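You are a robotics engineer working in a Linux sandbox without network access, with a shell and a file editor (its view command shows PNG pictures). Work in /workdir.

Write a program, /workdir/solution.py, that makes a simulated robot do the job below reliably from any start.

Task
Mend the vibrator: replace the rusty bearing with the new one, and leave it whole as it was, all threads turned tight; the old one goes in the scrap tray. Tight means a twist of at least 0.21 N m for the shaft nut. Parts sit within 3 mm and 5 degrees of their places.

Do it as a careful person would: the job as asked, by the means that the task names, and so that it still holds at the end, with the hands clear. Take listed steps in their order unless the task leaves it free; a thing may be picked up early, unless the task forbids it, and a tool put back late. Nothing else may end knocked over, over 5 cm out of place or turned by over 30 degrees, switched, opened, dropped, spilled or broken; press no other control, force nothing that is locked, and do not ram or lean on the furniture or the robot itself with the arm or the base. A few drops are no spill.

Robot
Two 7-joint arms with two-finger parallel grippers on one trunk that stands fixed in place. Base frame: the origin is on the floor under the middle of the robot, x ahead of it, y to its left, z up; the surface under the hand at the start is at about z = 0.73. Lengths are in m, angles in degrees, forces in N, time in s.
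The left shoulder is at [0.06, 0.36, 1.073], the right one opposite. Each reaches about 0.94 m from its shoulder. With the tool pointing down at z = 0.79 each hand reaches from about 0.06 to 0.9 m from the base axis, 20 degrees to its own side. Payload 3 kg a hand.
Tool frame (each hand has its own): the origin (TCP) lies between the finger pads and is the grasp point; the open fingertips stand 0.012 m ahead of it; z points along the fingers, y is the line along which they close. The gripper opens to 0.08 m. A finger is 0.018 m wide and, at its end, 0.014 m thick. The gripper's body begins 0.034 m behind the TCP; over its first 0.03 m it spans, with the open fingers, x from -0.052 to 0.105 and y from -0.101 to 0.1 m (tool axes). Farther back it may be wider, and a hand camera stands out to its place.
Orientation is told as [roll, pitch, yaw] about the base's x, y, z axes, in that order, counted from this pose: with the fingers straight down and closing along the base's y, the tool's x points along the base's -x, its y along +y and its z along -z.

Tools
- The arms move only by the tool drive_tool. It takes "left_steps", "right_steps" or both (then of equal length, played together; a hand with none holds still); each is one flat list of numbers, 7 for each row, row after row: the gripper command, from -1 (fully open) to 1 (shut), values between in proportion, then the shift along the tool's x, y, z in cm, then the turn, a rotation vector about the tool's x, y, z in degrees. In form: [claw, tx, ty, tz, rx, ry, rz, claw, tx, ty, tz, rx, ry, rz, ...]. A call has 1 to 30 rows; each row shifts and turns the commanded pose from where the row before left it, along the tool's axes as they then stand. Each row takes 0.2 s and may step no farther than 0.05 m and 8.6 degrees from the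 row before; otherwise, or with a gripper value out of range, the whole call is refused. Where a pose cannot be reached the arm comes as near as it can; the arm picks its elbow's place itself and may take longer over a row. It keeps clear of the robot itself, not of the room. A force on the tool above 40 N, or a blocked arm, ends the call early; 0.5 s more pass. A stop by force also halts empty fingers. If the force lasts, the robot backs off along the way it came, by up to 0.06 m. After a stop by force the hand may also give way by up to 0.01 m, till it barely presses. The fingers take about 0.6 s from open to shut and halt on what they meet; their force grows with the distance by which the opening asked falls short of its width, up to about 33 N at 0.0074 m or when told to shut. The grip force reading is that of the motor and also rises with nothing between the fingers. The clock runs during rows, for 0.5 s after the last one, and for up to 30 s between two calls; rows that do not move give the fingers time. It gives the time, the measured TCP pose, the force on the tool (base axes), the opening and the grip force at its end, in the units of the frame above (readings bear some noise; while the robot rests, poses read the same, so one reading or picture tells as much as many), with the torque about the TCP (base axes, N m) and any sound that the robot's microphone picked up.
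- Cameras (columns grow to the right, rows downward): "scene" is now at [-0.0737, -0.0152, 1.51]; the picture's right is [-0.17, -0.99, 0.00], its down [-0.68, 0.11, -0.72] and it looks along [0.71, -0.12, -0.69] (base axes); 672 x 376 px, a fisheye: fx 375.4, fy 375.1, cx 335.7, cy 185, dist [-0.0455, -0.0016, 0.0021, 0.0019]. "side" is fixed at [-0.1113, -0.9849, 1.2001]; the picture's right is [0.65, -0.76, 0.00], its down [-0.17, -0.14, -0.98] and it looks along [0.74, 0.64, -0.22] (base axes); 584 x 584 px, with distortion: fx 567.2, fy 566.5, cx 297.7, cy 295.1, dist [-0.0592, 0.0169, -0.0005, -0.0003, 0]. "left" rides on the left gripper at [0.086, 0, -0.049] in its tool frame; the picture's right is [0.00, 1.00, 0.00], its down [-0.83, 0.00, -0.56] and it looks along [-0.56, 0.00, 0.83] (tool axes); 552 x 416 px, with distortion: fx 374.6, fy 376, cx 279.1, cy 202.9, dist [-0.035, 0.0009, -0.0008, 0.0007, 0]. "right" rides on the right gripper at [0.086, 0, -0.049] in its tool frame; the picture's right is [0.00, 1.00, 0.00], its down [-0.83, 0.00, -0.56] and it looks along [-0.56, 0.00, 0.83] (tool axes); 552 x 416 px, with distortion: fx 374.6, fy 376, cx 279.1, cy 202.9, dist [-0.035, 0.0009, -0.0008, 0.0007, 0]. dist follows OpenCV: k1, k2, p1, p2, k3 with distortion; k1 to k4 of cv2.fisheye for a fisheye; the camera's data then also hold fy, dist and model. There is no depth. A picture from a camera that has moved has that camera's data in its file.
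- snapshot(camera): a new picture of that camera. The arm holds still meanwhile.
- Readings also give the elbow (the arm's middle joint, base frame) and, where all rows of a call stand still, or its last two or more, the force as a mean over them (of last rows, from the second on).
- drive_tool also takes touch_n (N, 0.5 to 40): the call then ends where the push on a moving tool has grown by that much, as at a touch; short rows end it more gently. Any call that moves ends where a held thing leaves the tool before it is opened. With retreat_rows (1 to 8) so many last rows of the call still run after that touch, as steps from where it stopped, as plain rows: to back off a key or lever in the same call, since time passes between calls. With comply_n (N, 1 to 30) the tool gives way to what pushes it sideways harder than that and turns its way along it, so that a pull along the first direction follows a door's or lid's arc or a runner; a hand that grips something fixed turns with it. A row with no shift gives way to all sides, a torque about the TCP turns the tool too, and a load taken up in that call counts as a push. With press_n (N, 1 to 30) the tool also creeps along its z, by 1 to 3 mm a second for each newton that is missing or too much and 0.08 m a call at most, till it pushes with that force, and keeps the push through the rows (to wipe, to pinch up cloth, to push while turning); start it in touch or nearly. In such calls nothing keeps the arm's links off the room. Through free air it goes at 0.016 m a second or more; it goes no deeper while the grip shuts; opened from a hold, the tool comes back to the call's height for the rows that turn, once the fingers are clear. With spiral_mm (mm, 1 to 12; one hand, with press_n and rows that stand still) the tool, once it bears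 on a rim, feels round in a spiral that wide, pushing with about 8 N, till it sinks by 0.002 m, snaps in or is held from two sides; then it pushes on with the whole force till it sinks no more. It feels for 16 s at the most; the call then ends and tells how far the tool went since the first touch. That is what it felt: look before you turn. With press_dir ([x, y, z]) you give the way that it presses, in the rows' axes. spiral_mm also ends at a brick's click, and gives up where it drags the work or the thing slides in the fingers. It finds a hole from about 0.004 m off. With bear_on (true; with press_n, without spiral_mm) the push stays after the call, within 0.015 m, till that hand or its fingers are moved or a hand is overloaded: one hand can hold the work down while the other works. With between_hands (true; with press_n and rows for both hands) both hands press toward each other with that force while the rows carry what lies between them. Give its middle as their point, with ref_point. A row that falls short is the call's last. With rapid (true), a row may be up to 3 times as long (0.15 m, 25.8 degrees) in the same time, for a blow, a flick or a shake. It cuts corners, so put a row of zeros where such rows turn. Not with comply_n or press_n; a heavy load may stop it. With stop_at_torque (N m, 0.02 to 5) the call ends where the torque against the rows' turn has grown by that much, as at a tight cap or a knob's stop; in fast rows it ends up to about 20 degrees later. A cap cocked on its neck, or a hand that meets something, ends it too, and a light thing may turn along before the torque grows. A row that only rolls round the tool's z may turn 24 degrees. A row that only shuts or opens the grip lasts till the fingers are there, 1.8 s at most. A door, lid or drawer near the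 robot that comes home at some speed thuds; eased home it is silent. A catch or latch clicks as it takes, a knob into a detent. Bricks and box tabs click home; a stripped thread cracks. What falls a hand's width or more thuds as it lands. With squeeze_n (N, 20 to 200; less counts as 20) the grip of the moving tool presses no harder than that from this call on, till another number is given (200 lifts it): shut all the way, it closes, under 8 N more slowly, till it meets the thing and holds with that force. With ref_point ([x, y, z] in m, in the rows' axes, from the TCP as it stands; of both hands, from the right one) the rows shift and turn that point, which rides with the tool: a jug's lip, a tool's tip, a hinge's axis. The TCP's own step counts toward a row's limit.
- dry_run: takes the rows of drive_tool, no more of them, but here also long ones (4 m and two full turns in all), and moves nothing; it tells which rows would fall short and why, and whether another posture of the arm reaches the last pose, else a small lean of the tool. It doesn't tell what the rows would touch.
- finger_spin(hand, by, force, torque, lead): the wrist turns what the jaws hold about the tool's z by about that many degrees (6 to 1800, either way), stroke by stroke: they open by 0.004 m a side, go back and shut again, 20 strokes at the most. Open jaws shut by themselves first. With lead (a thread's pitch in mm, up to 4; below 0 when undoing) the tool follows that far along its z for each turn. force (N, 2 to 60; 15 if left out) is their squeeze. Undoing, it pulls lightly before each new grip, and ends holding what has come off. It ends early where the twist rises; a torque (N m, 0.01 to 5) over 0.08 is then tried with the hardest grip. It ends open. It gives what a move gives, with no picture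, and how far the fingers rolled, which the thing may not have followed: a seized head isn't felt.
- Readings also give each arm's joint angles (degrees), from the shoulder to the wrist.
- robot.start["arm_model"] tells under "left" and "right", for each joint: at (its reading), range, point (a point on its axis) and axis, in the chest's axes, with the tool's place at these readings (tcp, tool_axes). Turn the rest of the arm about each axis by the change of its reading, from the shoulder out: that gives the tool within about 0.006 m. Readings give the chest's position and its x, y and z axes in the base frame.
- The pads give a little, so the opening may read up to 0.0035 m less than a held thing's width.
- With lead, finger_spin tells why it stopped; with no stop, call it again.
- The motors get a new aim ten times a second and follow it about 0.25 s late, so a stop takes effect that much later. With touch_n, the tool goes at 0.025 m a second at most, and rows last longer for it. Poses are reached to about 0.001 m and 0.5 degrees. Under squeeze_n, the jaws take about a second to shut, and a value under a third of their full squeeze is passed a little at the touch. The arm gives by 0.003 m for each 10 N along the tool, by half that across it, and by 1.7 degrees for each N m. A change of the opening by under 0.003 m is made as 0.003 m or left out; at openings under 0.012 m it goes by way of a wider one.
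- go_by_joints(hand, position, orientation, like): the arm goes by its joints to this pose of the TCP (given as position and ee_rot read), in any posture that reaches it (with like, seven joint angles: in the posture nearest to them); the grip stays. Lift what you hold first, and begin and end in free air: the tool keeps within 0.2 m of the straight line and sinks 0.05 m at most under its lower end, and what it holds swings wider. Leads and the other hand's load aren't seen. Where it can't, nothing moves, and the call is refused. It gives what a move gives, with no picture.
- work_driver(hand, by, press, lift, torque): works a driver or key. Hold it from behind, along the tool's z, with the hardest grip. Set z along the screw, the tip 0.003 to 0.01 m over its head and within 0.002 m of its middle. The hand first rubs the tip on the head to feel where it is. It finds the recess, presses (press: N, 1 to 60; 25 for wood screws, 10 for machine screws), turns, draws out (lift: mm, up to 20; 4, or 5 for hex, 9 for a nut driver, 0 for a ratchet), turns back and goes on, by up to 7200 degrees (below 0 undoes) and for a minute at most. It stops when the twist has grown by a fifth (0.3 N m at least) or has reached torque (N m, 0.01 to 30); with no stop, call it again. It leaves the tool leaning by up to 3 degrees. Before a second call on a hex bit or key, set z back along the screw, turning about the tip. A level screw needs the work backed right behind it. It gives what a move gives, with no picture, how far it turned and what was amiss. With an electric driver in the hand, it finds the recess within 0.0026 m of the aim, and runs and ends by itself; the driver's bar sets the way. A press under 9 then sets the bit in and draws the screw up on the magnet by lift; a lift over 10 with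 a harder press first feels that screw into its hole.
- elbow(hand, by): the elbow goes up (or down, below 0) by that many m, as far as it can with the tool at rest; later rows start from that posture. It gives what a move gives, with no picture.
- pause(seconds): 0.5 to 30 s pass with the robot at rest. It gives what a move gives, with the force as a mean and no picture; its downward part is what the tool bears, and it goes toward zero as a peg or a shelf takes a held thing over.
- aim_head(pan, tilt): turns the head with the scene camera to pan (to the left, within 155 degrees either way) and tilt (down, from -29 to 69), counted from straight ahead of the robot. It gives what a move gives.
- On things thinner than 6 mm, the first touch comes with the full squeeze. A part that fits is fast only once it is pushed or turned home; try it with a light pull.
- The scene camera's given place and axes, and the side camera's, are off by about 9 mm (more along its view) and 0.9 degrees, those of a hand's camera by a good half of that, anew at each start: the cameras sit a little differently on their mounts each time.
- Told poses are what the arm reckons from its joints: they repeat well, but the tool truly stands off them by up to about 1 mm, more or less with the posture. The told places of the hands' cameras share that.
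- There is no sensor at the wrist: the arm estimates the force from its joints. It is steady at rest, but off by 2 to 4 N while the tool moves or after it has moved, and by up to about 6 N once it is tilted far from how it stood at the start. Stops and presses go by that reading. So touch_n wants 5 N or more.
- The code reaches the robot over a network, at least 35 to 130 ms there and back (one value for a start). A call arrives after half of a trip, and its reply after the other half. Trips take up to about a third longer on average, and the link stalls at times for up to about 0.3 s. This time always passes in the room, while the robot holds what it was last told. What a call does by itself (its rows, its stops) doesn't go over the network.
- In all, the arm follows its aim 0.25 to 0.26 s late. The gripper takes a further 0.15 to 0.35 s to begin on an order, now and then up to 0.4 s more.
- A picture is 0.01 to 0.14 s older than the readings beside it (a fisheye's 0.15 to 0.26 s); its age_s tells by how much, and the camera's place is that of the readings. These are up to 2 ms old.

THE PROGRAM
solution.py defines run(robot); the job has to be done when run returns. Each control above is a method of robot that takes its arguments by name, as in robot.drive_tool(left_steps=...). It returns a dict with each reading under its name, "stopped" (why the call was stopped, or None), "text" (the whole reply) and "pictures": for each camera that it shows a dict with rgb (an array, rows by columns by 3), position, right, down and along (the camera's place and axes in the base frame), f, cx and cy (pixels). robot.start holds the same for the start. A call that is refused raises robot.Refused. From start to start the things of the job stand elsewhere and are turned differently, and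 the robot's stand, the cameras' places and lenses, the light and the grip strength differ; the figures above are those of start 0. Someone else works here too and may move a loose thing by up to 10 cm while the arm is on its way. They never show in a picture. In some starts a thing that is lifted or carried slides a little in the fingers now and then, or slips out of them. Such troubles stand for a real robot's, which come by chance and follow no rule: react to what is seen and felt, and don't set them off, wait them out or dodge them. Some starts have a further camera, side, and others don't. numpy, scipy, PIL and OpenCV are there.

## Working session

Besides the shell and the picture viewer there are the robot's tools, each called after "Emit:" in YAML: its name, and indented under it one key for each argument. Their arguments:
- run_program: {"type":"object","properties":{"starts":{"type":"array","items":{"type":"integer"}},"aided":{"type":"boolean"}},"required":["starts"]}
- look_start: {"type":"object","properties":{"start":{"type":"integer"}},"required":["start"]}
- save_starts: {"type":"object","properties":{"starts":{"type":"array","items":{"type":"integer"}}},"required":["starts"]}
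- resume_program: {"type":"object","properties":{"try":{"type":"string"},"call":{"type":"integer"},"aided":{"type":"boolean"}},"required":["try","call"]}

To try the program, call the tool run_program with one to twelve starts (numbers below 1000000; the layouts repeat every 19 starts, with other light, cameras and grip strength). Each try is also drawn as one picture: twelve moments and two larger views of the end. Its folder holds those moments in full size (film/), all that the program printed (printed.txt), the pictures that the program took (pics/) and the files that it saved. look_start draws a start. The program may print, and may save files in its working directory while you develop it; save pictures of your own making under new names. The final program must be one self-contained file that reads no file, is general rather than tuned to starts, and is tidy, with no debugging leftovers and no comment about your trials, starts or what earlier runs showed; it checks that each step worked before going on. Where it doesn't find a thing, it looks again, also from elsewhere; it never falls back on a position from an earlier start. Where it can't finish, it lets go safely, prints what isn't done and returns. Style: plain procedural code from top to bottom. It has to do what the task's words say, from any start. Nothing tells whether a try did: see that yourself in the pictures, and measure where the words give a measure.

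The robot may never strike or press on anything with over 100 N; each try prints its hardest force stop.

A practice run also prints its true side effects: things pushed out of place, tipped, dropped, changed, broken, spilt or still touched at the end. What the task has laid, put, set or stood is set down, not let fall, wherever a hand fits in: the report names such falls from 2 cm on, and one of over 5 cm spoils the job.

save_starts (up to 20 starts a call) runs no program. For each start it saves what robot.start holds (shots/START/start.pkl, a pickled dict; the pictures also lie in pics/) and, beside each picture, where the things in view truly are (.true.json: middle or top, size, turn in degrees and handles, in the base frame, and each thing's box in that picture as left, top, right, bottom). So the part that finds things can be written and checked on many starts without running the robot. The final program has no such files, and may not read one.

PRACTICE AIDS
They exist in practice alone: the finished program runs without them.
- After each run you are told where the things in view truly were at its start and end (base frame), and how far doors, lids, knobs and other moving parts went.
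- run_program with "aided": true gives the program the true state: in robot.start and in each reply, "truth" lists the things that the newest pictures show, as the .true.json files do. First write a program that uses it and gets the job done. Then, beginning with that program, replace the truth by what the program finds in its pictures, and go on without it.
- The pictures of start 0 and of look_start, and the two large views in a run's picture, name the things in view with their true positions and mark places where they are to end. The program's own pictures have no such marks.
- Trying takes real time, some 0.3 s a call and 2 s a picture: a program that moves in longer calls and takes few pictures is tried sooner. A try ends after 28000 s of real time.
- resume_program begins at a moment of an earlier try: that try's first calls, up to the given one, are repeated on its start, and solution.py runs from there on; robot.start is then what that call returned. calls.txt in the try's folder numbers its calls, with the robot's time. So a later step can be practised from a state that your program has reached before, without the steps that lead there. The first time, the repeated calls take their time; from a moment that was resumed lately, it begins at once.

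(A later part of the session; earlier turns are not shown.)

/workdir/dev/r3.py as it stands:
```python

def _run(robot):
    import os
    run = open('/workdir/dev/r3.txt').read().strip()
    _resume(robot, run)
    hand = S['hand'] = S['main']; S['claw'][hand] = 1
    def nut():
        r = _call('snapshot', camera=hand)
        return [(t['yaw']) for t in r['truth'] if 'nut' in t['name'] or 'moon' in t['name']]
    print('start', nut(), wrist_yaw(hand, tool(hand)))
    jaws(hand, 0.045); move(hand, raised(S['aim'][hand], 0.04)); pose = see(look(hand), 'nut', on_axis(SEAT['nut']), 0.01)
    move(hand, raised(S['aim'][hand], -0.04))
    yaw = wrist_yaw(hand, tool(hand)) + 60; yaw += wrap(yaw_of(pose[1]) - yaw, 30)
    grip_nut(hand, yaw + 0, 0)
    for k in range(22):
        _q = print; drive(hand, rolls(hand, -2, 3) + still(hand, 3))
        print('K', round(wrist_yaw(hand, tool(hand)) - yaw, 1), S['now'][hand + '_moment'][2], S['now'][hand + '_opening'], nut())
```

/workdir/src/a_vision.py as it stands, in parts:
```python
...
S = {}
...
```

```bash
cd /workdir; cat src/c_job.py
```

```text
# ---------------------------------------------------------------- looking around

GOOD_FIT, SURE_FIT = 0.45, 0.6
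ON_THE_LEVEL, ANY_WAY = [3, 3, 1.5, 0, 0, 4], [4, 4, 5, 12, 12, 6]


def survey():
    """Find the motor, the tray and the new bearing, and map the leaflet and the bare table."""
    for hand in SIDE:
        park(hand)
    for pan, tilt in ((0, 47), (15, 42), (-15, 52)):
        call('aim_head', pan=pan, tilt=tilt)
        call('pause', seconds=0.5)
        view = look('scene')
        image, seen = from_above(view, (0.45, -0.35), MAP_CELL, (100, 140), TABLE)
        S['white']['scene'] = np.median(image[seen], axis=0)
        for name, z in (('cover', TABLE + SEAT['cover']), ('tray', TABLE), ('new bearing', TABLE)):
            found = guesses(view, name, np.array([0.7, 0, z]), 0.55)
            if found and found[0][1] > 0.4:
                S['at'][name] = found[0][0]
        if len(S['at']) == 3:
            break
    if 'cover' not in S['at']:
        raise RuntimeError('the motor is not to be seen')
    rough = S['axis'] = S['at']['cover'][0]
    S['motor yaws'] = range(0, 360, 15)
    map_table(view)
    S['main'] = min(SIDE, key=lambda hand: np.linalg.norm(shoulder(hand) - rough) - 0.02 * SIDE[hand])
    if not spot_part(use(S['main']), 'cover', rough, 0.13):
        raise RuntimeError('the hand camera does not show the cover')
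    S['axis'] = S['at']['cover'][0]
    shift = S['head error'] = (S['axis'] - rough) * [1, 1, 0]
    S['at'].update({name: (p + shift, S['at'][name][1]) for name, p in loose_things(None).items()})
    view['eye'] = view['eye'] + shift
    map_table(view)
    for name in {'tray', 'new bearing'} - set(S['at']):
        locate(name)


def map_table(view):
    image, seen = from_above(view, MAP_CORNER, MAP_CELL, MAP_SHAPE, TABLE)
    shade = cv2.GaussianBlur(image / S['white']['scene'], (0, 0), 1.2)
    x, y = np.indices(MAP_SHAPE) * MAP_CELL + (MAP_CORNER - S['axis'][:2])[:, None, None]
    white = seen & (shade.min(2) > 1.3) & (x > -0.1) & (np.abs(y) < 0.7)
    white = cv2.morphologyEx(white.astype(np.uint8), cv2.MORPH_OPEN, np.ones((3, 3)))
    count, labels, stats, _ = cv2.connectedComponentsWithStats(grown(white, 0.01))
    S['leaflet'] = np.zeros(MAP_SHAPE, np.float32)
    for label in range(1, count):
        if stats[label, cv2.CC_STAT_AREA] * MAP_CELL ** 2 > 0.02:
            outline = hull(np.argwhere((labels == label) & (white > 0))[:, ::-1])
            cv2.fillConvexPoly(S['leaflet'], outline.astype(np.int32), TABLE + 0.27)
    grey = seen & (shade.min(2) > 0.68) & (shade.max(2) < 1.4) & (np.ptp(shade, axis=2) < 0.15)
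    near = (x > -0.36) & (x < 0.02) & (np.abs(y) < 0.55)
    S['bare'] = near & (grown((~grey).astype(np.uint8), 0.06) == 0) & (grown(S['leaflet'], 0.16) == 0)


def glance():
    """See with the head whether someone has moved one of the things that are tall enough to meet the hand."""
    view = look('scene')
    view['eye'] = view['eye'] + S['head error']
    for name, p in loose_things(None).items():
        if name in ('cover', 'tray') and upright(name):
            for pose, score in guesses(view, name, p, 0.12)[:1]:
                if score > 0.5 and np.linalg.norm(pose[0] - p) > 0.03:
                    S['at'][name] = pose


def camera_on(point, distance, yaw, pitch=0):
    """The tool pose from which the hand's camera looks at a point."""
    R = tool_axes(yaw, pitch)
    return point - R @ (np.array([0.086, 0, -0.049]) + distance * np.array([-0.56, 0, 0.83])), R


def use(hand):
    """Put the other arm aside; at a hand's first use, learn how its camera sits."""
    for arm in SIDE:
        if arm != hand or wound_up(arm, 55):
            park(arm)
    S['hand'], side = hand, SIDE[hand]
    for attempt in range(3):
        if hand in S['white']:
            return hand
        room = terrain(None, 0.14)
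        spots = np.argwhere(S['bare'] & (room < TABLE + 0.04)) * MAP_CELL + MAP_CORNER
        wish = (S['axis'][0] - 0.2 - 0.04 * attempt, -side * (0.2 + 0.08 * attempt))
        centre = np.r_[spots[np.linalg.norm(spots - wish, axis=1).argmin()], TABLE]
        S['claw'][hand] = -1
        views = []
        for distance, yaw, pitch in ((0.3, 0, 0), (0.17, -20, 0), (0.17, 80, 0), (0.18, 170, 0),
                                     (0.18, 120, 42), (0.3, 120, 42)):
            goal = camera_on(centre, distance, heading(hand, centre) + side * yaw, pitch)
            (move if views else travel)(hand, goal)
            views.append(look(hand))
        if fit_mount(hand, views, centre) < 0.0002:
            S['white'][hand] = np.median(np.vstack([v['image'][v['free'] > 0][::20] for v in views]), axis=0)
    if hand not in S['white']:
        raise RuntimeError(f'the {hand} camera could not be calibrated')
    return hand


def main_first():
    return sorted(SIDE, key=lambda hand: hand != S['main'])


def on_axis(height):
    return np.r_[S['axis'][:2], TABLE + height]


def lowest(name, pose):
    return place(pose, PARTS[name]['body'])[:, 2].min()


def upright(name):
    return tilt_of(S['at'][name][1]) < 0.01


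def levelled(pose):
    return (pose[0], level(yaw_of(pose[1]))) if tilt_of(pose[1]) < 5 else pose


def on_shaft(name, pose):
    return (name != 'tray' and np.linalg.norm((pose[0] - S['axis'])[:2]) < 0.004 and tilt_of(pose[1]) < 15
            and TABLE + SEAT[name] - 0.004 < pose[0][2] < STUD_TOP)


def in_front(name):
    """What may hide a part that sits on the motor."""
    if name == 'cover':
        return []
    above = S['stack'][S['stack'].index(name) + 1:] if name in S['stack'] else []
    shaft = 'shaft', (on_axis(SEAT['old bearing']), np.eye(3))
    return [(other, S['at'][other]) for other in above if other in S['at']] + [shaft]


def believe(name, fits, least):
    """Remember the best of the fitted poses, if it is good enough and not inside something else."""
    room = terrain(name, 0)
    for pose, quality in sorted(fits, key=lambda result: -result[1]):
        core = place(pose, PARTS[name]['core'])
        buried = np.mean(core[:, 2] < room[tuple(cells(core).T)] - 0.003)
        if quality > least and (name in S['stack'] + ['cover'] or on_shaft(name, pose) or buried < 0.35):
            S['at'][name] = levelled(pose)
            return S['at'][name]
    return None


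def see(view, name, centre, reach):
    """The part's pose, if the view shows it as it was known to lie, or upright near centre."""
    starts = [guess for guess, _ in guesses(view, name, centre, reach)]
    starts += [levelled(S['at'][name])] if name in S['at'] else []
    fits = [fit([view], name, start, ON_THE_LEVEL, in_front(name)) for start in starts]
    return believe(name, fits, GOOD_FIT - 0.1 * (name in S['stack']) + 0.1 * (name == 'tray'))


def viewpoints(hand, point, distance, yaw):
    """Up to three tool poses from which the hand's camera looks at a point, about along yaw if it can."""
    room = terrain(None, 0.02)
    goals = [camera_on(point, distance, yaw + change) for change in (0, 45, -45, 90, -90, 135, -135, 180)]
    return [goal for goal in goals if in_reach(hand, goal) and clearance(hand, goal, 0.08, room) > 0.01][:3]


def spot_part(hand, name, centre, reach):
    """Look for an upright part around centre from high up, from one side and then from others."""
    distance = 0.36 if centre[2] < TABLE + 0.01 else 0.22
    for goal in viewpoints(hand, centre + UP * PARTS[name]['height'], distance, heading(hand, centre)):
        travel(hand, goal)
        if see(look(hand), name, centre, reach):
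            return True
    return False


def knob_shows(views, pose):
    """The share of the views that show the cover's dark grey knob where this pose has it."""
    shares = []
    for view in views:
        pixels = project(view, place(pose, np.outer([0.1, 0.105, 0.11], UP)))[None]
        colours = sample(view['image'], pixels)
        dark = (colours < 0.45 * S['white'][view['camera']]).all(2) & ~has_hue(colours, view['camera'], (20, 70))
        shares.append(dark * sample(view['free'], pixels))
    return np.mean(shares)


def search(name, centre, reach, least):
    """Look around centre from three sides for a part that may lie in any way; two views must agree."""
    x, y, _ = S['axis'] - centre
    high = centre[2] > TABLE + 0.05
    goals = {hand: viewpoints(hand, centre, 0.24 if high else 0.32,
                              heading(hand, centre) if high else np.degrees(np.arctan2(y, x))) for hand in SIDE}
    hand = max(SIDE, key=lambda hand: (len(goals[hand]), hand == S['hand']))
    if len(goals[hand]) < 2:
        return False
    views = []
    for goal in sorted(goals[use(hand)], key=lambda goal: wrist_yaw(hand, goal)):
        travel(hand, goal)
        views.append(look(hand))
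    starts = [guess for view in views for rest in [np.eye(3), *PARTS[name]['toppled']]
              for guess, _ in guesses(view, name, centre, reach, rest)]
    if high:
        starts += [guess for height in np.arange(SEAT[name], 0.16, 0.005)
                   for guess, _ in guesses(views[1], name, on_axis(height), 0.002)[:1]]
    if name == 'cover':
        starts += [compose(start, (UP * 0.0907, turn([180, 0, 0]))) for start in starts if start[1][2, 2] < 0.5]
    fits = [fit(views, name, start, ANY_WAY, in_front(name), blur=6) for start in starts]
    if name == 'cover':
        fits = [(pose, quality * (1 + 0.4 * knob_shows(views, pose))) for pose, quality in fits]
    pose = believe(name, fits, least)
    for other, p in loose_things(name).items():
        if pose and np.linalg.norm(p - pose[0]) < 0.27:
            any(see(view, other, np.r_[p[:2], TABLE], 0.11) for view in views)
    return pose is not None


def locate(name):
    """Find a part that is not where it was thought to be: on the table, on the motor or on its shaft."""
    last = np.r_[S['at'].pop(name, [S['axis']])[0][:2], TABLE]
    if name in S['stack']:
        S['stack'].remove(name)
    table = [on_axis(0) + [x, y, 0] for x in (-0.33, -0.11, 0.11) for y in np.linspace(-0.6, 0.6, 6)]
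    places = [(p, 0.17) for p in table + [last]]
    if name != 'tray':
        places += [(on_axis(height), 0.06) for height in (0.095, 0.135)]
    places.sort(key=lambda spot: np.linalg.norm((spot[0] - last)[:2]) - spot[0][2] / 2)
    if not any(search(name, centre, reach, least) for least in (SURE_FIT, GOOD_FIT) for centre, reach in places):
        raise LookupError(f'the {name} is not to be found')
    if on_shaft(name, S['at'][name]):
        S['at'][name] = S['at'][name][0], level(yaw_of(S['at'][name][1]))
        S['stack'].append(name)


# ---------------------------------------------------------------- taking hold and setting down

# How high on its axis a part is gripped, its width there, and the tool's pitch at the motor:
# over the spacer and the bearing an upright hand would meet the end of the shaft.
GRIP = {'cover': (0.0985, 0.0255, 0), 'nut': (0.0075, 0.0285, 0),
        'upper weight': (0.006, 0.0525, 0), 'lower weight': (0.006, 0.0525, 0), 'spacer': (0.006, 0.027, 42),
        'old bearing': (0.014, 0.04, 42), 'new bearing': (0.014, 0.04, 42)}
PITCHES = (0, 20, -20, -25, 35, 47)


def open_width(name):
    return min(GRIP[name][1] + 0.024, 0.08)


def grip_pose(name, pose, yaw, pitch):
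    """The tool's pose for a grip across the part's axis, midway between its faces and with just the fingertips."""
    axes, middle = tool_axes(yaw, pitch), place(pose, UP * GRIP[name][0])
    across = (place(pose, PARTS[name]['points']) - middle) @ axes[:, 1]
    back = pose[1][:, 2] if ('bearing' in name or name == 'cover') and tilt_of(pose[1]) < 135 else UP
    shift = axes[:, 1] * (across.max() + across.min()) / 2 * ('weight' in name)
    return middle + shift + back * (0.0085 + 0.003 * abs(pitch) / 42), axes


def grip_yaws(name):
    """The tool's yaws at which the fingers find opposite faces of the part as it lies."""
    R = S['at'][name][1]
    sideways = 35 < tilt_of(R) < 145
    x, y, _ = R[:, 2 if sideways else 0]
    if 'weight' in name:
        turns = np.add.outer([90, 270], [0] if name in S['stack'] else [] if sideways else [0, 11, -11, 23, -23])
    elif 'bearing' in name and tilt_of(R) > 145:
        turns = np.add.outer([0, 180], [0, 20, -20])
    else:
        turns = np.arange(0, 360, 180 if sideways else 30 if name == 'nut' else 5)
    return np.degrees(np.arctan2(y, x)) + turns.ravel()


def standing(name, spot, R):
    """The pose of a part that is turned so and just touches the level of spot."""
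    return spot - UP * lowest(name, (np.zeros(3), R)), R


def righted(hand, name, held, axes):
    """How a part, held so in a tool with these axes, is turned when it stands as upright as the hand's bulk allows."""
    flat = np.full(MAP_SHAPE, TABLE)
    for R in sorted(turn(np.outer(range(-120, 121), axes[:, 1])) @ axes @ held[1], key=tilt_of):
        goal = compose(standing(name, on_axis(0), R), inverse(held))
        if lean(goal[1]) < 72 and clearance(hand, goal, open_width(name), flat) > -0.002:
            return R
    return axes @ held[1]


def all_grips(name, hands):
    """Grips (hand, yaw, pitch); first those that set the part upright, come along its axis and suit the wrist."""
    p, R = S['at'][name]

    def rank(grip):
        hand, yaw, pitch = grip
        pose = grip_pose(name, (p, R), yaw, pitch)
        left = tilt_of(righted(hand, name, compose(inverse(pose), (p, R)), pose[1])) if tilt_of(R) > 35 else 0
        handy = heading(hand, p) + 160 * SIDE[hand] if pitch > 0 else mid_yaw(hand, p)
        return left // 8, round(lean(R.T @ pose[1]) / 15), hands.index(hand), abs(pitch), abs(wrap(yaw - handy))

    return sorted(((hand, yaw, pitch) for hand in hands for yaw in grip_yaws(name) for pitch in PITCHES), key=rank)


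def choose_grip(name, choices):
    """The first of the choices that is in reach and has room, also between the hand's body and the part."""
    body = place(S['at'][name], PARTS[name]['body'])
    for margin in (0.03, 0.012, 0.004):
        room = terrain(name, margin)
        for hand, yaw, pitch in choices:
            goal = grip_pose(name, S['at'][name], yaw, pitch)
            if (in_reach(hand, goal) and clearance(hand, goal, open_width(name), room) > -0.003
                    and place(inverse(goal), body)[:, 2].min() > -0.032):
                return hand, yaw, pitch
    return None


def holds(hand, width):
    return abs(S['now'][hand + '_opening'] - width) < 0.005 and S['now'][hand + '_gripper_force'] > 10


def close_on(hand, name):
    """Grip hard. A weight is held off its bore, so the fingers must stop short of the shaft if it slips out."""
    jaws(hand, GRIP[name][1] - 0.016 if 'weight' in name and upright(name) else 0)
    S['width'] = GRIP[name][1] if upright(name) else max(S['now'][hand + '_opening'], 0.012)
    if not holds(hand, S['width']):
        raise RuntimeError(f'the fingers missed the {name}')
    S['held'] = {name: (hand, compose(inverse(tool(hand)), S['at'][name]))}


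def held_pose(name):
    hand, held = S['held'][name]
< truncated lines 326-543 >
...)
        lift += 0.00125 * (high - low) / 360
        if lift > 0.007:
            S['at']['nut'] = on_axis(SEAT['nut'] + 0.007), level(high)
            close_on(hand, 'nut')
            if not feel(hand, tool(hand)[0][2] + 0.008, 7, 0.002):
                return
            S['held'] = {}
    raise RuntimeError('the nut does not come off')


def tighten(hand):
    """Run the nut down, then turn it on in small steps till it bears well over the twist that is asked.

    The twist that the arm tells is noisy, so a moderate one counts only if the nut's corners
    begin to ride out of the grooves of the pads.
    """
    low, high = stroke_ends(hand)
    idle, seated = [], np.inf
    for stroke in range(14):
        grip_nut(hand, high, max(0.007 - 0.00094 * (stroke + 0.5), 0))
        twists, gaps = [], []
        while wrist_yaw(hand, S['aim'][hand]) > low + 1:
            drive(hand, rolls(hand, -3, 3) + still(hand, 3))
            twists.append(S['now'][hand + '_moment'][2])
            idle += twists[:len(idle) == stroke]
            seated = min(seated, S['now'][hand + '_opening'])
            gaps.append(S['now'][hand + '_opening'] - seated)
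            borne = np.mean(twists[-3:]) - np.median(idle)
            riding = min(gaps) < 0.0003 and gaps[-1] > min(gaps) + 0.00035
            if len(twists) > 2 and borne > (0.22 if riding else 0.55):
                return
            if borne < 0.1:
                left = low - wrist_yaw(hand, S['aim'][hand])
                drive(hand, rolls(hand, left, 22.5 if stroke < 6 else 8) + still(hand, 2), stop_at_torque=0.25)
                twists, gaps = [], []
    raise RuntimeError('the nut does not come tight')


# ---------------------------------------------------------------- the steps of the job

# The weights have play on the shaft and the nut drags them along, so they are set this far ahead.
WEIGHT_LEAD = 4


def motor_yaw(name):
    """The tool's yaw for taking a part off the motor and putting it on."""
    hand = S['main']
    if 'weight' in name:
        middle = mid_yaw(hand, S['axis'])
        return middle + wrap(S['motor yaws'][0] + 90 - middle, 180)
    return 125 * SIDE[hand] if GRIP[name][2] else 0


def seat_of(name):
    """A part's pose on the motor by design: the bearing's flange lies across the weights."""
    return on_axis(SEAT[name]), level(S['motor yaws'][0] + 90 * ('bearing' in name))


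def note_weights(hand):
    """See how the weights are turned while the nut still holds them."""
    travel(hand, (on_axis(SEAT['nut'] + 0.066), tool_axes(0, 0)))
    view = look(hand)
    weight = (see(view, 'nut', on_axis(SEAT['nut']), 0.01)
              and see(view, 'upper weight', on_axis(SEAT['upper weight']), 0.004))
    if not weight:
        raise RuntimeError('nut and weights are not to be seen')
    S['motor yaws'] = [yaw_of(weight[1])]


def lift_off(name):
    """Take the topmost part off the motor."""
    hand = use(S['main'])
    S['claw'][hand] = claw_for(open_width(name))
    if name == 'nut' and len(S['motor yaws']) > 1:
        note_weights(hand)
    p, R = S['at'].setdefault(name, seat_of(name))
    yaw = motor_yaw(name)
    yaw += min(wrap(grip_yaws(name) - yaw), key=abs)
    goal = grip_pose(name, (p, R), yaw, GRIP[name][2])
    above = at_height(goal, max(goal[0][2], STUD_TOP) + 0.025)
    travel(hand, above)
    settle(hand, above)
    reach_down(hand, name, goal[0][2])
    pose = see(look(hand), name, p, 0.006)
    if pose is None:
        raise RuntimeError(f'the {name} is not to be seen on the motor')
    home = level(S['motor yaws'][0]) if 'weight' in name else pose[1]
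    S['home'].setdefault(name, (pose[0], home))
    if name == 'nut':
        S['axis'] = S['home'][name][0]
        unscrew(hand)
    else:
        goal = grip_pose(name, pose, yaw + min(wrap(grip_yaws(name) - yaw), key=abs), GRIP[name][2])
        settle(hand, raised(goal, max(TABLE + SEAT[name] - pose[0][2], 0)))
        close_on(hand, name)
    clear = tool(hand)[0][2] + STUD_TOP + 0.008 - held_pose(name)[0][2]
    if name == 'cover':
        move(hand, raised(S['aim'][hand], 0.016), 0.002, touch_n=40)
    if all(feel(hand, clear, force, 0.005) for force in (12, 18)):
        raise RuntimeError(f'the {name} sticks on the shaft')
    S['stack'].remove(name)


def take_off(name):
    """Take a part off the motor, or from where it has fallen, and stand it on the table."""
    if name in S['stack']:
        lift_off(name)
        set_down(name)
        if upright(name):
            return
    S['home'].setdefault(name, seat_of(name))
    restage(name)


def tray_goal(hand, held, axes, spare):
    """A tool pose that lays the bearing, held so and with the tool leaning as axes do, inside the tray."""
    p, R = S['at']['tray']
    load = place(held, PARTS['old bearing']['body'])
    handy = heading(hand, p) + 172 * SIDE[hand] if lean(axes) > 10 else mid_yaw(hand, p)
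    offsets = sorted(block((-0.04, 0.04), (-0.025, 0.025), (0.004, 0.004))[::2], key=np.linalg.norm)
    for margin in (0.015, 0.01, 0.005):
        room = terrain('old bearing', margin)
        for change in (0, -15, 15, -30, 30, -45, 45, -60, 60, -90, 90):
            turned = level(handy + change - wrist_yaw(hand, (p, axes))) @ axes @ held[1]
            for offset in offsets:
                goal = compose(standing('old bearing', p + R @ offset, turned), inverse(held))
                if in_reach(hand, goal, spare) and clearance(hand, goal, open_width('old bearing'), room, load) > 0:
                    return goal
    return None


def in_tray(name):
    x, y, _ = place(inverse(S['at']['tray']), place(S['at'][name], PARTS[name]['body'])).T
    return np.abs(x).max() < 0.082 and np.abs(y).max() < 0.062


def scrap_grip(hand, name):
    """A grip on the bearing with which the hand reaches into the tray."""
    for spare in (0.02, 0.006):
        for pitch in (0, 20, 35):
            grip = choose_grip(name, [grip for grip in all_grips(name, [hand]) if grip[2] == pitch])
            pose = grip and grip_pose(name, S['at'][name], *grip[1:])
            if grip and tray_goal(hand, compose(inverse(pose), S['at'][name]), pose[1], spare):
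                return grip
    return None


def watch_tray():
    """Look where the tray stands now; returns the hand that is nearer to it."""
    def nearer():
        return min(SIDE, key=lambda hand: np.linalg.norm(shoulder(hand) - S['at']['tray'][0]))

    if not spot_part(use(nearer()), 'tray', S['at']['tray'][0], 0.15):
        locate('tray')
    return nearer()


def scrap(name):
    """Lay the rusty bearing in the tray."""
    hand = watch_tray()
    for _ in range(6):
        grip = scrap_grip(hand, name)
        if grip is None and in_tray(name):
            return
        if grip is None:
            restage(name)
        elif pick_up(name, *grip):
            break
    else:
        raise LookupError('the tray is out of reach')
    held, axes = S['held'][name][1], S['aim'][hand][1]
    goal = tray_goal(hand, held, axes, 0.015) or tray_goal(hand, held, axes, 0.004)
    if goal is None:
        raise RuntimeError('the tray is out of reach')
    travel(hand, goal)
    lower_onto(hand, name, TABLE + 0.004, check_hold(hand, name))
    seen = see(look(hand), name, np.r_[S['at'][name][0][:2], TABLE + 0.004], 0.03)
    watch_tray()
    if seen is None or not in_tray(name):
        raise RuntimeError('the old bearing is not to be seen in the tray')


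def fitting_grips(name):
    """The grips with which the main arm can carry a part from the table straight onto the motor."""
    hand, yaw, pitch = S['main'], motor_yaw(name), GRIP[name][2]
    R = S['at'][name][1]
    if not upright(name):
        return []
    if name in ('cover', 'nut', 'spacer'):
        return [(hand, yaw + change, pitch) for change in (0, 30, -30, 60, -60, 90, -90, 120, -120)]
    turned = wrap(yaw_of(R) - yaw_of(S['home'][name][1]), PARTS[name]['period'])
    return [(hand, yaw + turned, pitch)] if 'weight' in name or abs(turned) < 25 else []


def seat_goal(hand, name, held):
    """The tool pose that puts the held part at its home."""
    p, R = S['home'][name]
    turned = wrap(wrist_yaw(hand, compose((p, R), inverse(held))) - motor_yaw(name))
    if name == 'cover':
        R = level(yaw_of(compose(tool(hand), held)[1]))
    elif name in ('nut', 'spacer'):
        R = level(-turned) @ R
    elif name == 'new bearing':
        R = level(wrap(turned, 180) - turned) @ R
    return compose((p, R), inverse(held))


def thread_on(hand, name):
    """Lower the held part over the shaft as far as it goes by itself; returns the tool's goal."""
    over = STUD_TOP + 0.005 - S['home'][name][0][2]
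    travel(hand, raised(seat_goal(hand, name, S['held'][name][1]), over + 0.005))
    short = {'nut': 0.01, 'cover': 0.005}.get(name, 0.003)
    for nudge in ((0, 0), (0, 0), (1, 0), (-1, 0), (0, 1), (0, -1)):
        if not check_hold(hand, name):
            raise RuntimeError(f'it is not clear how the {name} lies in the fingers')
        goal = seat_goal(hand, name, S['held'][name][1])
        goal = goal[0] + np.r_[nudge, 0] * 0.0012, goal[1]
        settle(hand, raised(goal, over))
        for force in (7, 12):
            feel(hand, goal[0][2] + (0.002 if name == 'nut' else -0.005), force)
            if tool(hand)[0][2] < goal[0][2] + short:
                return goal
        move(hand, raised(goal, over), 0.005)
    raise RuntimeError(f'the {name} does not go onto the shaft')


def press_home(hand, z):
    """Press the cover down till it is heard to snap on."""
    for depth in (0.017, 0.022, 0.028):
        feel(hand, z - depth, 35, 0.0015)
        if any('snap' in sound for sound in S['heard']):
            return
        move(hand, at_height(S['aim'][hand], z + 0.001))
    raise RuntimeError('the cover does not snap on')


def put_on(name):
    """Fetch a part from the table and fit it to the motor."""
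    hand = S['main']
    S['home']['new bearing'] = S['home']['old bearing']
    while name in S['stack']:
        persist(take_off, S['stack'][-1])
    for _ in range(10):
        grip = choose_grip(name, fitting_grips(name))
        if grip is None:
            restage(name)
        elif pick_up(name, *grip):
            break
    else:
        raise LookupError(f'the {name} cannot be taken as the motor needs it')
    S['heard'] = []
    goal = thread_on(hand, name)
    if 'weight' in name:
        ahead = held_pose(name)[0] + UP * 0.0005, level(WEIGHT_LEAD) @ S['home'][name][1]
        move(hand, compose(ahead, inverse(S['held'][name][1])))
    if name == 'cover':
        press_home(hand, goal[0][2])
    let_go(hand, name)
    S['stack'].append(name)
    if name == 'nut':
        tighten(hand)
        jaws(hand, open_width(name))
    move(hand, at_height(S['aim'][hand], max(STUD_TOP, tool(hand)[0][2]) + 0.03))
    pose = see(look(hand), name, S['home'][name][0], 0.01)
    if pose is None or np.linalg.norm(pose[0] - S['home'][name][0]) > 0.004:
        raise RuntimeError(f'the {name} is not in its place')


def weights_turned():
    """By how much each of the weights is turned from how it sat at the start."""
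    hand = use(S['main'])
    for yaw in (150, 120, 60):
        travel(hand, (on_axis(SEAT['nut'] + 0.066), tool_axes(yaw * SIDE[hand], 0)))
        view = look(hand)
        poses = [see(view, name, S['home'][name][0], 0.004) for name in ('upper weight', 'lower weight')]
        if all(poses):
            return np.array([wrap(yaw_of(R) - S['motor yaws'][0]) for _, R in poses])
    raise RuntimeError('the weights are not to be seen')


def true_up(top):
    """Check the weights once this part is on, and fit them anew if one is out of line."""
    for _ in range(3):
        turned = weights_turned()
        if np.all(np.abs(turned - (0 if top == 'nut' else WEIGHT_LEAD)) < (4.6 if top == 'nut' else 2.5)):
            return
        for name in S['stack'][S['stack'].index('lower weight'):]:
            persist(put_on, name)
    print('The weights may be a little out of line.')


def make_safe():
    """After a mishap, put down what is still held and lift the empty hand clear."""
    hand = S['hand']
    for name in list(S['held']):
        p = held_pose(name)[0]
        if holds(hand, S['width']) and np.linalg.norm((p - S['axis'])[:2]) < 0.006 and p[2] < STUD_TOP:
            feel(hand, tool(hand)[0][2] + TABLE + SEAT[name] - p[2])
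        elif holds(hand, S['width']):
            set_down(name)
            return
        let_go(hand, name)
    if S['now'][hand + '_gripper_force'] > 5:
        jaws(hand, min(S['now'][hand + '_opening'] + 0.02, 0.08))
    z = tool(hand)[0][2]
    if z < STUD_TOP + 0.05:
        feel(hand, z + 0.06, 20, 0.005)


def persist(step, name):
    """Do a step of the job; after a mishap, find the part anew and do the step again."""
    mishaps = []
    while len(mishaps) < 8:
        try:
            if mishaps:
                make_safe()
                locate(name)
                if mishaps[-2:-1] == mishaps[-1:] and 'fingers m' in mishaps[-1] and name not in S['stack']:
                    drag_clear(name)
            glance()
            return step(name)
        except RuntimeError as mishap:
            print(f'Trouble with the {name}: {mishap}.')
            mishaps.append(str(mishap))
    raise LookupError(f'the {name} gives too much trouble')


def stand_back():
    """Take the hands clear. A part that finds no free place is lowered where the hand is."""
    for attempt in range(3):
        try:
            if attempt and S['held']:
                feel(S['hand'], TABLE)
                let_go(S['hand'], *S['held'])
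            make_safe()
            for hand in SIDE:
                park(hand)
            return
        except (RuntimeError, LookupError) as mishap:
            print(f'Trouble in taking the hands clear: {mishap}.')


def run(robot):
    S.clear()
    S.update({'robot': robot, 'now': dict(robot.start), 'claw': {'left': -1, 'right': -1}, 'hand': 'right',
              'mount': {}, 'white': {}, 'leaflet': np.zeros(MAP_SHAPE, np.float32),
              'motor yaws': [], 'at': {}, 'home': {}, 'held': {}, 'heard': [],
              'stack': ['old bearing', 'spacer', 'lower weight', 'upper weight', 'nut', 'cover']})
    S['aim'] = {hand: tool(hand) for hand in SIDE}
    steps = ([(take_off, name) for name in S['stack'][::-1]] + [(scrap, 'old bearing')]
             + [(put_on, name) for name in ('new bearing', 'spacer', 'lower weight', 'upper weight')]
             + [(true_up, 'upper weight'), (put_on, 'nut'), (true_up, 'nut'), (put_on, 'cover')])
    try:
        survey()
        while steps:
            persist(*steps[0])
            steps.pop(0)
        print('The vibrator is mended.')
    except (RuntimeError, LookupError, ValueError) as reason:
        undone = ', '.join(f"{step.__name__.replace('_', ' ')} ({name})" for step, name in steps)
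        print(f'Giving up: {reason}. Not done: {undone}.')
    stand_back()
```

```bash
cd /workdir; sed -n 322,560p src/c_job.py
```

```text
def held_pose(name):
    hand, held = S['held'][name]
    return compose(tool(hand), held)


def let_go(hand, name):
    S['at'][name] = held_pose(name)
    S['held'] = {}
    jaws(hand, open_width(name))


def check_hold(hand, name):
    """Measure how the part lies in the fingers now; returns whether the picture tells."""
    if not holds(hand, S['width']):
        raise RuntimeError(f'the {name} has left the fingers')
    views = [look(hand)]
    p, R = held_pose(name)
    pose, quality = fit(views, name, (p, R), [1.5, 1.5, 1, 0.5, 0.5, 3])
    position, axes = tool(hand)
    starts = [(p, R)]
    if quality < SURE_FIT:
        starts += [(position + turn(a * axes[:, 1]) @ (p - position) + axes @ [x, 0, z], turn(a * axes[:, 1]) @ R)
                   for a in (0, -10, 10) for x in (0, -0.005, 0.005) for z in (0, 0.005, 0.01, 0.015)]
    slid, slid_quality = max((fit(views, name, start, [3, 3, 3, 5, 5, 5], blur=6) for start in starts),
                             key=lambda result: result[1])
    if slid_quality > quality + 0.07:
        pose, quality = slid, slid_quality
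    if quality < (0.33 if name == 'nut' else GOOD_FIT):
        return False
    S['held'] = {name: (hand, compose(inverse(tool(hand)), pose))}
    return True


def reach_down(hand, name, z):
    """Lower the open fingers round a part. A touch is tried again harder, since the reading may be off."""
    slack = 0.002 if name in S['stack'] else 0.006
    if all(feel(hand, z, force, 0.004) and tool(hand)[0][2] > z + slack for force in (8, 12)):
        raise RuntimeError(f'the fingers met something above the {name}')


def pick_up(name, hand, yaw, pitch):
    """Take a part off the table; returns False where it lies otherwise than thought and needs another grip."""
    use(hand)
    S['claw'][hand] = claw_for(open_width(name))
    p, R = S['at'][name]
    travel(hand, raised(grip_pose(name, (p, R), yaw, pitch), 0.06))
    pose = see(look(hand), name, np.r_[p[:2], lowest(name, (p, R))], 0.12)
    if pose is None:
        raise RuntimeError(f'the {name} is no longer where it was')
    turned = min(wrap(grip_yaws(name) - yaw), key=abs, default=90)
    if np.linalg.norm(pose[0] - p) > 0.012 or abs(turned) > 15 or tilt_of(R.T @ pose[1]) > 20:
        return False
    goal = grip_pose(name, pose, yaw + turned, pitch)
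    settle(hand, raised(goal, 0.03))
    reach_down(hand, name, goal[0][2])
    close_on(hand, name)
    return True


def lower_onto(hand, name, z, sure):
    """Lower the held part till it stands on a surface at height z, and let go; sure: its hold is known."""
    rest = z + tool(hand)[0][2] - lowest(name, held_pose(name))
    for force in (7, 11):
        if not feel(hand, rest - (0.014 if sure else 0.035), force, 0.002):
            raise RuntimeError(f'nothing bears the {name}')
        if tool(hand)[0][2] < rest + 0.003:
            break
    if sure and tool(hand)[0][2] > rest + 0.012:
        row, column = cells(tool(hand)[0])
        S['bare'][max(row - 20, 0):row + 20, column - 20:column + 20] = False
        raise RuntimeError(f'something lies under the {name}')
    (p, axes), R = S['aim'][hand], held_pose(name)[1]
    if name == 'new bearing' and tilt_of(R) > 50:
        # It stands on the tip of its flange: bear on that, and draw it over toward its underside.
        for draw in (0.006, 0.018):
            move(hand, (p + level(leaning(R)) @ [draw, 0, -0.007], axes), 0.002, touch_n=35)
    let_go(hand, name)
    move(hand, raised(S['aim'][hand], 0.06))


def table_goal(hand, name):
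    """A tool pose that stands the held part on a free place, upright and turned as on the motor if the arm can.

    The bearings, and whatever the other arm brings, go where both arms reach.
    """
    held, room = S['held'][name][1], terrain(name, 0.03)
    R, period = righted(hand, name, held, S['aim'][hand][1]), PARTS[name]['period']
    both = 'bearing' in name or hand != S['main']
    wish = [-0.23, 0, 0] if both else [-0.18, -0.36, 0] if name == 'cover' else [-0.25, -0.17, 0]
    wish = on_axis(0) + np.multiply(wish, [1, SIDE[S['main']], 1])
    by = wrap(yaw_of(S['home'][name][1]) - yaw_of(R), period) if period > 90 and tilt_of(R) < 35 else 0
    for by, space in product((by, by - np.sign(by) * period, by / 2, 0, 45, -45, 90, -90, 135, -135, 180), (1, 0.75)):
        spots = [spot for spot in free_spots(name, wish, space)
                 if not both or all(np.linalg.norm((spot - shoulder(arm))[:2]) < 0.7 for arm in SIDE)]
        for spot in spots[:80]:
            goal = compose(standing(name, spot, level(by) @ R), inverse(held))
            if in_reach(hand, goal, 0.03) and clearance(hand, goal, open_width(name), room) > -0.0025:
                return goal
    raise RuntimeError(f'there is no place for the {name}')


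def set_down(name):
    """Stand the held part on the table, and see how it lies then."""
    hand = S['held'][name][0]
    for _ in range(3):
        travel(hand, table_goal(hand, name))
        before = held_pose(name)
        sure = check_hold(hand, name)
        if tilt_of(before[1].T @ held_pose(name)[1]) < 4:
            break
    lower_onto(hand, name, TABLE, sure)
    p, R = S['at'][name]
    if tilt_of(R) > 20 or not see(look(hand), name, np.r_[p[:2], TABLE], 0.12) or not upright(name):
        locate(name)


def fingertips_over(name, point, way):
    """Bring shut fingertips over a point from which they can go this way; returns the hand, if there is one."""
    room = terrain(name, 0.004)
    for pitch, hand, change in product(PITCHES, main_first(), sorted(range(-135, 136, 15), key=abs)):
        axes = tool_axes(mid_yaw(hand, point) + change, pitch)
        poses = [(point + way * share, axes) for share in (0, 0.5, 1)]
        if all(in_reach(hand, pose) and clearance(hand, pose, 0, room) > -0.002 for pose in poses):
            S['claw'][use(hand)] = 0.95
            travel(hand, raised(poses[0], 0.02))
            return hand
    return None


def sweep(hand, name, way):
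    """Move a part this way with the fingertips, and see how it lies then."""
    move(hand, (S['aim'][hand][0] + way, S['aim'][hand][1]), 0.005, touch_n=25)
    move(hand, raised(S['aim'][hand], 0.06))
    S['at'][name] = S['at'][name][0] + way, S['at'][name][1]
    locate(name)


def tip_over(name):
    """Push the cover, which stands mouth up, on the way that it leans till it falls on its side."""
    p, R = S['at'][name]
    for change in (0, 30, -30, 60, -60):
        ahead = level(leaning(R) + change)[:, 0]
        start, way = np.r_[p[:2], TABLE + 0.112] - 0.085 * ahead, 0.097 * ahead + 0.028 * UP
        if hand := fingertips_over(name, start, way):
            feel(hand, start[2])
            return sweep(hand, name, way)
    raise LookupError(f'no hand can get at the {name}')


def drag_clear(name):
    """Make room round a part that no grip fits: draw it along under the fingertips, or put the cover aside."""
    core, body = (place(S['at'][name], PARTS[name][points]) for points in ('core', 'body'))
    top = core.mean(0)
    aside = np.linalg.norm((body - top)[:, :2], axis=1)
    top[2] = body[aside < max(0.018, aside.min() + 0.01), 2].max()
    rooms = [terrain(name, margin) for margin in (0.004, 0.02, 0.045)]

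    def hindrance(way):
        swept = tuple(cells(np.vstack([body + way * share for share in (0.3, 0.6, 1)])).T)
        return sum(np.mean(room[swept] > body[:, 2].min() + 0.004) for room in rooms) + 0.3 * way[0]

    for way in sorted((level(angle) @ [0.07, 0, 0] for angle in range(0, 360, 20)), key=hindrance)[:6]:
        if hand := fingertips_over(name, top + UP * 0.013, way):
            feel(hand, top[2] - 0.002)
            move(hand, raised(S['aim'][hand], -0.002), touch_n=15)
            return sweep(hand, name, way)
    if 'cover' in loose_things(name) and np.linalg.norm((S['at']['cover'][0] - top)[:2]) < 0.2:
        return persist(restage, 'cover')
    raise LookupError(f'no hand can get at the {name}')


def restage(name):
    """Move a part that lies awkwardly to a free place, where it stands upright."""
    for _ in range(8):
        if name in S['stack']:
            raise RuntimeError(f'the {name} is back on the shaft')
        grip = choose_grip(name, all_grips(name, main_first()))
        if name == 'cover' and tilt_of(S['at'][name][1]) > 130:
            tip_over(name)
        elif grip is None:
            drag_clear(name)
        elif pick_up(name, *grip):
            set_down(name)
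            if upright(name) or name == 'old bearing':
                return
    raise LookupError(f'the {name} cannot be set upright')


# ---------------------------------------------------------------- the nut

def rolls(hand, by, swing):
    count = int(abs(by) / swing - 0.01) + 1
    return [[S['claw'][hand], 0, 0, 0, 0, 0, -by / count]] * count


def grip_nut(hand, yaw, lift):
    """Open, wind the wrist to this yaw, and take the nut that stands so far above its seat."""
    S['claw'][hand] = claw_for(0.04)
    drive(hand, still(hand) + rolls(hand, yaw - wrist_yaw(hand, S['aim'][hand]), 22.5) + still(hand))
    S['at']['nut'] = on_axis(SEAT['nut'] + lift), level(yaw)
    settle(hand, raised(grip_pose('nut', S['at']['nut'], yaw, 0), 0.0005))
    jaws(hand, 0)
    if not holds(hand, GRIP['nut'][1]):
        raise RuntimeError('the fingers missed the nut')


def stroke_ends(hand):
    """The ends of the wrist's stroke, with the nut's corners in the grooves of the pads at both."""
    low = mid_yaw(hand, S['axis']) - 135
    low += wrap(yaw_of(S['at']['nut'][1]) - low, 30)
    return low, low + 270


def unscrew(hand):
    """Turn the nut till a light pull lifts it off its thread."""
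    low, high = stroke_ends(hand)
    lift = S['at']['nut'][0][2] - TABLE - SEAT['nut']
    for stroke in range(16):
        grip_nut(hand, low, min(lift, 0.007))
        drive(hand, rolls(hand, high - low, 22.5 if stroke else 12) + still(hand, 2))
        lift += 0.00125 * (high - low) / 360
        if lift > 0.007:
            S['at']['nut'] = on_axis(SEAT['nut'] + 0.007), level(high)
            close_on(hand, 'nut')
            if not feel(hand, tool(hand)[0][2] + 0.008, 7, 0.002):
                return
            S['held'] = {}
    raise RuntimeError('the nut does not come off')


def tighten(hand):
    """Run the nut down, then turn it on in small steps till it bears well over the twist that is asked.

    The twist that the arm tells is noisy, so a moderate one counts only if the nut's corners
    begin to ride out of the grooves of the pads.
    """
    low, high = stroke_ends(hand)
```

```bash
cd /workdir; cat src/z_debug.py; cat dev/x.sh; cat dev/tq.py; cat dev/ed.py
```

```text
# ---- development only
import pickle, traceback, time as _time
np.set_printoptions(precision=4, suppress=True, linewidth=200)
_print = print; _OUT = open('trace.txt', 'w')
def print(*a, **k): _print(*a, file=_OUT, flush=True)
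_LOG = []; _N = [0]; _T = {}
_call, _believe, _check_hold, _fit_mount, _run = call, believe, check_hold, fit_mount, run
def _fmt(pose): return f"{(pose[0] * 1000).round(1).tolist()} yaw {yaw_of(pose[1]):.1f} tilt {tilt_of(pose[1]):.1f}"
def _dump():
    pickle.dump(_LOG, open('log.pkl', 'wb'))
def call(control, **arguments):
    import sys
    r = _call(control, **arguments); _N[0] += 1
    fr = sys._getframe(1); names = []
    while fr and len(names) < 4:
        n = fr.f_code.co_name
        if n not in ('drive', 'inner', 'call'): names.append(n)
        fr = fr.f_back
    head = f"#{_N[0]} [{S['now']['time_s']:.0f}] {'<'.join(names)}"
    if control == 'drive_tool':
        h = 'left' if 'left_steps' in arguments else 'right'
        opt = {k: v for k, v in arguments.items() if 'steps' not in k}
        ex = [l for l in r['text'].split('\n') if not l.startswith(('time_s', 'left_', 'right_', 'chest', 'head pan', 'stop')) and 'joints allow' not in l]
        st = (r['stopped'] or '').replace('the commanded pose', '')[:150]
        if 'changed by as much' in st: st = 'TOUCH ' + st[11:17]
        print(head, h[0], f"n={len(arguments[h + '_steps']) // 7}", opt or '', 'p', r[h + '_position'], 'e', r[h + '_ee_rot'], 'F', r[h + '_wrist_force'], 'Mz', r[h + '_moment'][2], 'o', r[h + '_opening'], 'g', r[h + '_gripper_force'], st, *ex)
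    elif control == 'snapshot':
        c = arguments['camera']; print(head, 'PIC', c)
        _LOG.append(dict(n=_N[0], camera=c, now={k: v for k, v in S['now'].items() if k not in ('pictures', 'arm_model')}, picture={k: v for k, v in r['pictures'][c].items() if k != 'rgb'}, mount=dict(S['mount']), white=dict(S['white']), at=dict(S['at']), held=dict(S['held']), stack=list(S['stack']), axis=S.get('axis'), who=names, finds=[]))
        for t in r.get('truth') or []:
            if t['name'] == 'leaflet': continue
            cc = t.get('centre', t.get('top')); key = (t['name'], tuple(cc), t['yaw'], t.get('tilt'))
            if key not in _T: _T[key] = 1; print('        T', t['name'], cc, t['yaw'], t.get('tilt'))
    else: print(head, control, arguments if control != 'dry_run' else '', r['text'][-300:] if control in ('dry_run', 'finger_spin') else '')
    return r
def believe(name, fits, least):
    out = _believe(name, fits, least); fits = sorted(fits, key=lambda r: -r[1]); far = []
    for p, q in fits:
        if all(np.linalg.norm(p[0] - o[0]) > 0.008 or tilt_of(p[1].T @ o[1]) > 20 for o, _ in far): far.append((p, q))
    print('      find', name, ' | '.join(f'{_fmt(p)} q {q:.2f}' for p, q in far[:2 if len(fits) > 6 else 1]), [round(q, 2) for _, q in far[1:5]], 'NONE' if out is None else '' if np.allclose(out[0], fits[0][0][0]) else 'TAKEN ' + _fmt(out))
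    if _LOG: _LOG[-1]['finds'].append((name, fits, out))
    return out
def check_hold(hand, name):
    before = S['held'][name][1]; ok = _check_hold(hand, name); out = S['held'][name][1]; d = compose(inverse(before), out)
    print('      held', name, _fmt(compose(tool(hand), out)), '' if ok else 'UNCLEAR', 'change', _fmt(d)); return ok
def fit_mount(hand, views, centre):
    told = S['mount'][hand]; out = _fit_mount(hand, views, centre); d = compose(inverse(told), S['mount'][hand])
    print('      mount', hand, f'{out * 1000:.2f}', (d[0] * 1000).round(1), Rotation.from_matrix(d[1]).as_rotvec(degrees=True).round(2)); return out
_tighten, _weights_turned, _press_home, _glance = tighten, weights_turned, press_home, glance
def tighten(hand):
    _tighten(hand); print('TIGHT', S['now'][hand + '_opening'], S['now'][hand + '_moment'][2], S['now'][hand + '_gripper_force'])
def weights_turned():
    out = _weights_turned(); print('WEIGHT', out.round(1), [t['yaw'] for t in S['now'].get('truth') or [] if 'moon' in t['name']]); return out
def press_home(hand, z):
    _press_home(hand, z); print('COVER', S['heard'])
def glance():
    before = dict(S['at']); _glance()
    for k in before:
        if before[k] is not S['at'][k]: print('MOVED', k, before[k][0].round(3), S['at'][k][0].round(3))
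def _trace(name):
    f = globals()[name]
    def inner(*a, **k):
        print('==', name, [x for x in a if isinstance(x, (str, int, float, np.floating))])
        return f(*a, **k)
    inner.__name__ = name
    globals()[name] = inner
for _n in ('take_off', 'put_on', 'scrap', 'restage', 'locate', 'pick_up', 'set_down', 'make_safe', 'search', 'drag_clear', 'tip_over', 'true_up'): _trace(_n)
def run(robot):
    try: _run(robot)
    except Exception: print(traceback.format_exc()[-700:])
    finally:
        _dump(); pickle.dump({k: v for k, v in S.items() if k not in ('robot', 'now')}, open('state.pkl', 'wb'))
        print('END', S['now']['time_s'], 'calls', _N[0], 'pics', len(_LOG), 'cpu', round(_time.process_time()))
def _resume(robot, run):
    S.update(pickle.load(open(f'/workdir/runs/{run}/state.pkl', 'rb'))); S['robot'] = robot; S['now'] = dict(robot.start); S['aim'] = {h: tool(h) for h in SIDE}
    S['claw'] = {h: 1 if S['now'][h + '_gripper_force'] > 10 else claw_for(S['now'][h + '_opening']) for h in SIDE}
cd /workdir/src; cat a_vision.py b_motion.py c_job.py z_debug.py $1 > ../solution.py; python -c "import ast;ast.parse(open('/workdir/solution.py').read())"
import sys,glob,re,numpy as np
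for pat in sys.argv[1:]:
  for d in sorted(glob.glob(f'/workdir/runs/{pat}*')):
    T=open(d+'/trace.txt').read().split('\n')
    ends=[i for i,l in enumerate(T) if l.startswith('TIGHT')]
    if not ends: continue
    e=ends[-1]; s=max(i for i in range(e) if T[i].startswith('== put_on'))
    idle=[]; first=False; seq=[]
    for l in T[s:e]:
        m=re.search(r'Mz (\S+) o (\S+) g (\S+)',l)
        if 'jaws<grip_nut' in l: first=True; seq=[]
        elif m and ' tighten<' in l and 'n=4 ' in l and 'stop_at' not in l and 'grip_nut' not in l:
            if first: idle.append(float(m[1])); first=False
            seq.append(float(m[1])); g=m[3]
        elif 'stop_at' in l: seq=[]
    print(d.split('/')[-1], 'g',g,'idle',round(np.median(idle),2),'n',len(seq),'last3',round(np.mean(seq[-3:])-np.median(idle),2), 'all',round(np.mean(seq[-5:])-np.median(idle),2), end=' | ')
    print() if int(d.split('start')[1])%2 else None
def rd(f): return open('/workdir/src/'+f).read()
def wr(f,s): open('/workdir/src/'+f,'w').write(s)
def between(s,a_,b_,new):
    i=s.index(a_); j=s.index(b_,i); return s[:i]+new+s[j:]
def rep(s,a,b):
    assert s.count(a)==1,(s.count(a),a); return s.replace(a,b)
```

```bash
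cd /workdir; python - <<'E'
s=open('dev/r3.py').read()
s=s.replace("    hand = S['hand'] = S['main']; S['claw'][hand] = 1\n","    hand = S['hand'] = S['main']; S['claw'][hand] = 1; S['stack'].remove('cover'); S['at'].pop('cover')\n")
open('dev/r3.py','w').write(s)
E
cat dev/r3.txt; sh dev/x.sh /workdir/dev/r3.py; grep -n "TIGHT" -B8 runs/037_start234/trace.txt | cut -c1-220 | tail -12; ls runs | tail -5
```

```text
037_start234
688-#554 [949] tighten<tighten<put_on<persist r n=4  p [0.6799, -0.0998, 0.8896] e [0.3, 0.0, -152.6] F [0.8, -1.1, 0.8] Mz 0.21 o 0.0273 g 35.5 
689-#555 [951] tighten<tighten<put_on<persist r n=4  p [0.6799, -0.0998, 0.8896] e [0.3, 0.0, -155.8] F [0.4, 1.8, 0.0] Mz 0.09 o 0.0273 g 35.4 
690-#556 [952] tighten<tighten<put_on<persist r n=30 {'stop_at_torque': 0.25} p [0.68, -0.0998, 0.8895] e [0.1, 0.0, -175.5] F [-0.2, -1.0, 1.8] Mz -0.23 o 0.0273 g 35.1 stopped in row 3 (right hand): the torque grew by 
691-#557 [954] tighten<tighten<put_on<persist r n=4  p [0.6799, -0.0998, 0.8895] e [0.1, 0.0, -177.5] F [-1.0, -3.4, 2.4] Mz 0.14 o 0.0273 g 35.3 
692-#558 [955] tighten<tighten<put_on<persist r n=30 {'stop_at_torque': 0.25} p [0.6803, -0.1001, 0.8896] e [0.0, 0.0, 168.7] F [1.4, 0.3, -1.1] Mz 0.09 o 0.0273 g 34.6 stopped in row 4 (right hand): the torque grew by t
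693-#559 [956] tighten<tighten<put_on<persist r n=4  p [0.6803, -0.1001, 0.8896] e [0.0, 0.0, 166.1] F [0.2, 0.6, -0.4] Mz 0.42 o 0.0273 g 34.8 
694-#560 [958] tighten<tighten<put_on<persist r n=4  p [0.6803, -0.1002, 0.8895] e [0.1, 0.0, 162.9] F [0.2, -1.1, 0.9] Mz 0.33 o 0.0279 g 34.7 
695-#561 [959] tighten<tighten<put_on<persist r n=4  p [0.6802, -0.1002, 0.8895] e [0.0, 0.0, 160.1] F [2.4, -0.8, 0.5] Mz 0.28 o 0.0282 g 35.0 
696:TIGHT 0.0282 0.28 35.0
037_start233
037_start234
037_start235
038_start229
039_start234
```

Emit:
resume_program:
  try: "037_start234"
  call: 561
  aided: true

```text
start 234: the program ran to its end; ended at 997 s after 51 calls; force stops 0; side effects: vb nut is still touched; picture: runs/040_start234/film.png
truly, at the start (base frame, m): new bearing middle [0.553, 0.088, 0.74], turned -109.0 degrees; weight cover middle [0.68, -0.1, 0.867], turned -90.0 degrees; scrap tray top [0.917, 0.103, 0.734], turned -51.0 degrees
truly, at the end (base frame, m): new bearing middle [0.679, -0.1, 0.827], turned -90.0 degrees; spacer collar middle [0.68, -0.1, 0.843], turned -60.0 degrees; half-moon weight middle [0.669, -0.1, 0.855], turned -91.0 degrees; half-moon weight middle [0.669, -0.099, 0.867], turned -92.0 degrees; shaft nut middle [0.68, -0.1, 0.881], turned 138.0 degrees; weight cover middle [0.5, -0.46, 0.786], turned -90.0 degrees; rusty bearing middle [0.889, 0.116, 0.744], turned -94.0 degrees; scrap tray top [0.917, 0.103, 0.734], turned -51.0 degrees; leaflet middle [0.964, -0.285, 0.863], turned -78.0 degrees; scrap tray middle [0.917, 0.103, 0.745], turned -51.0 degrees
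```

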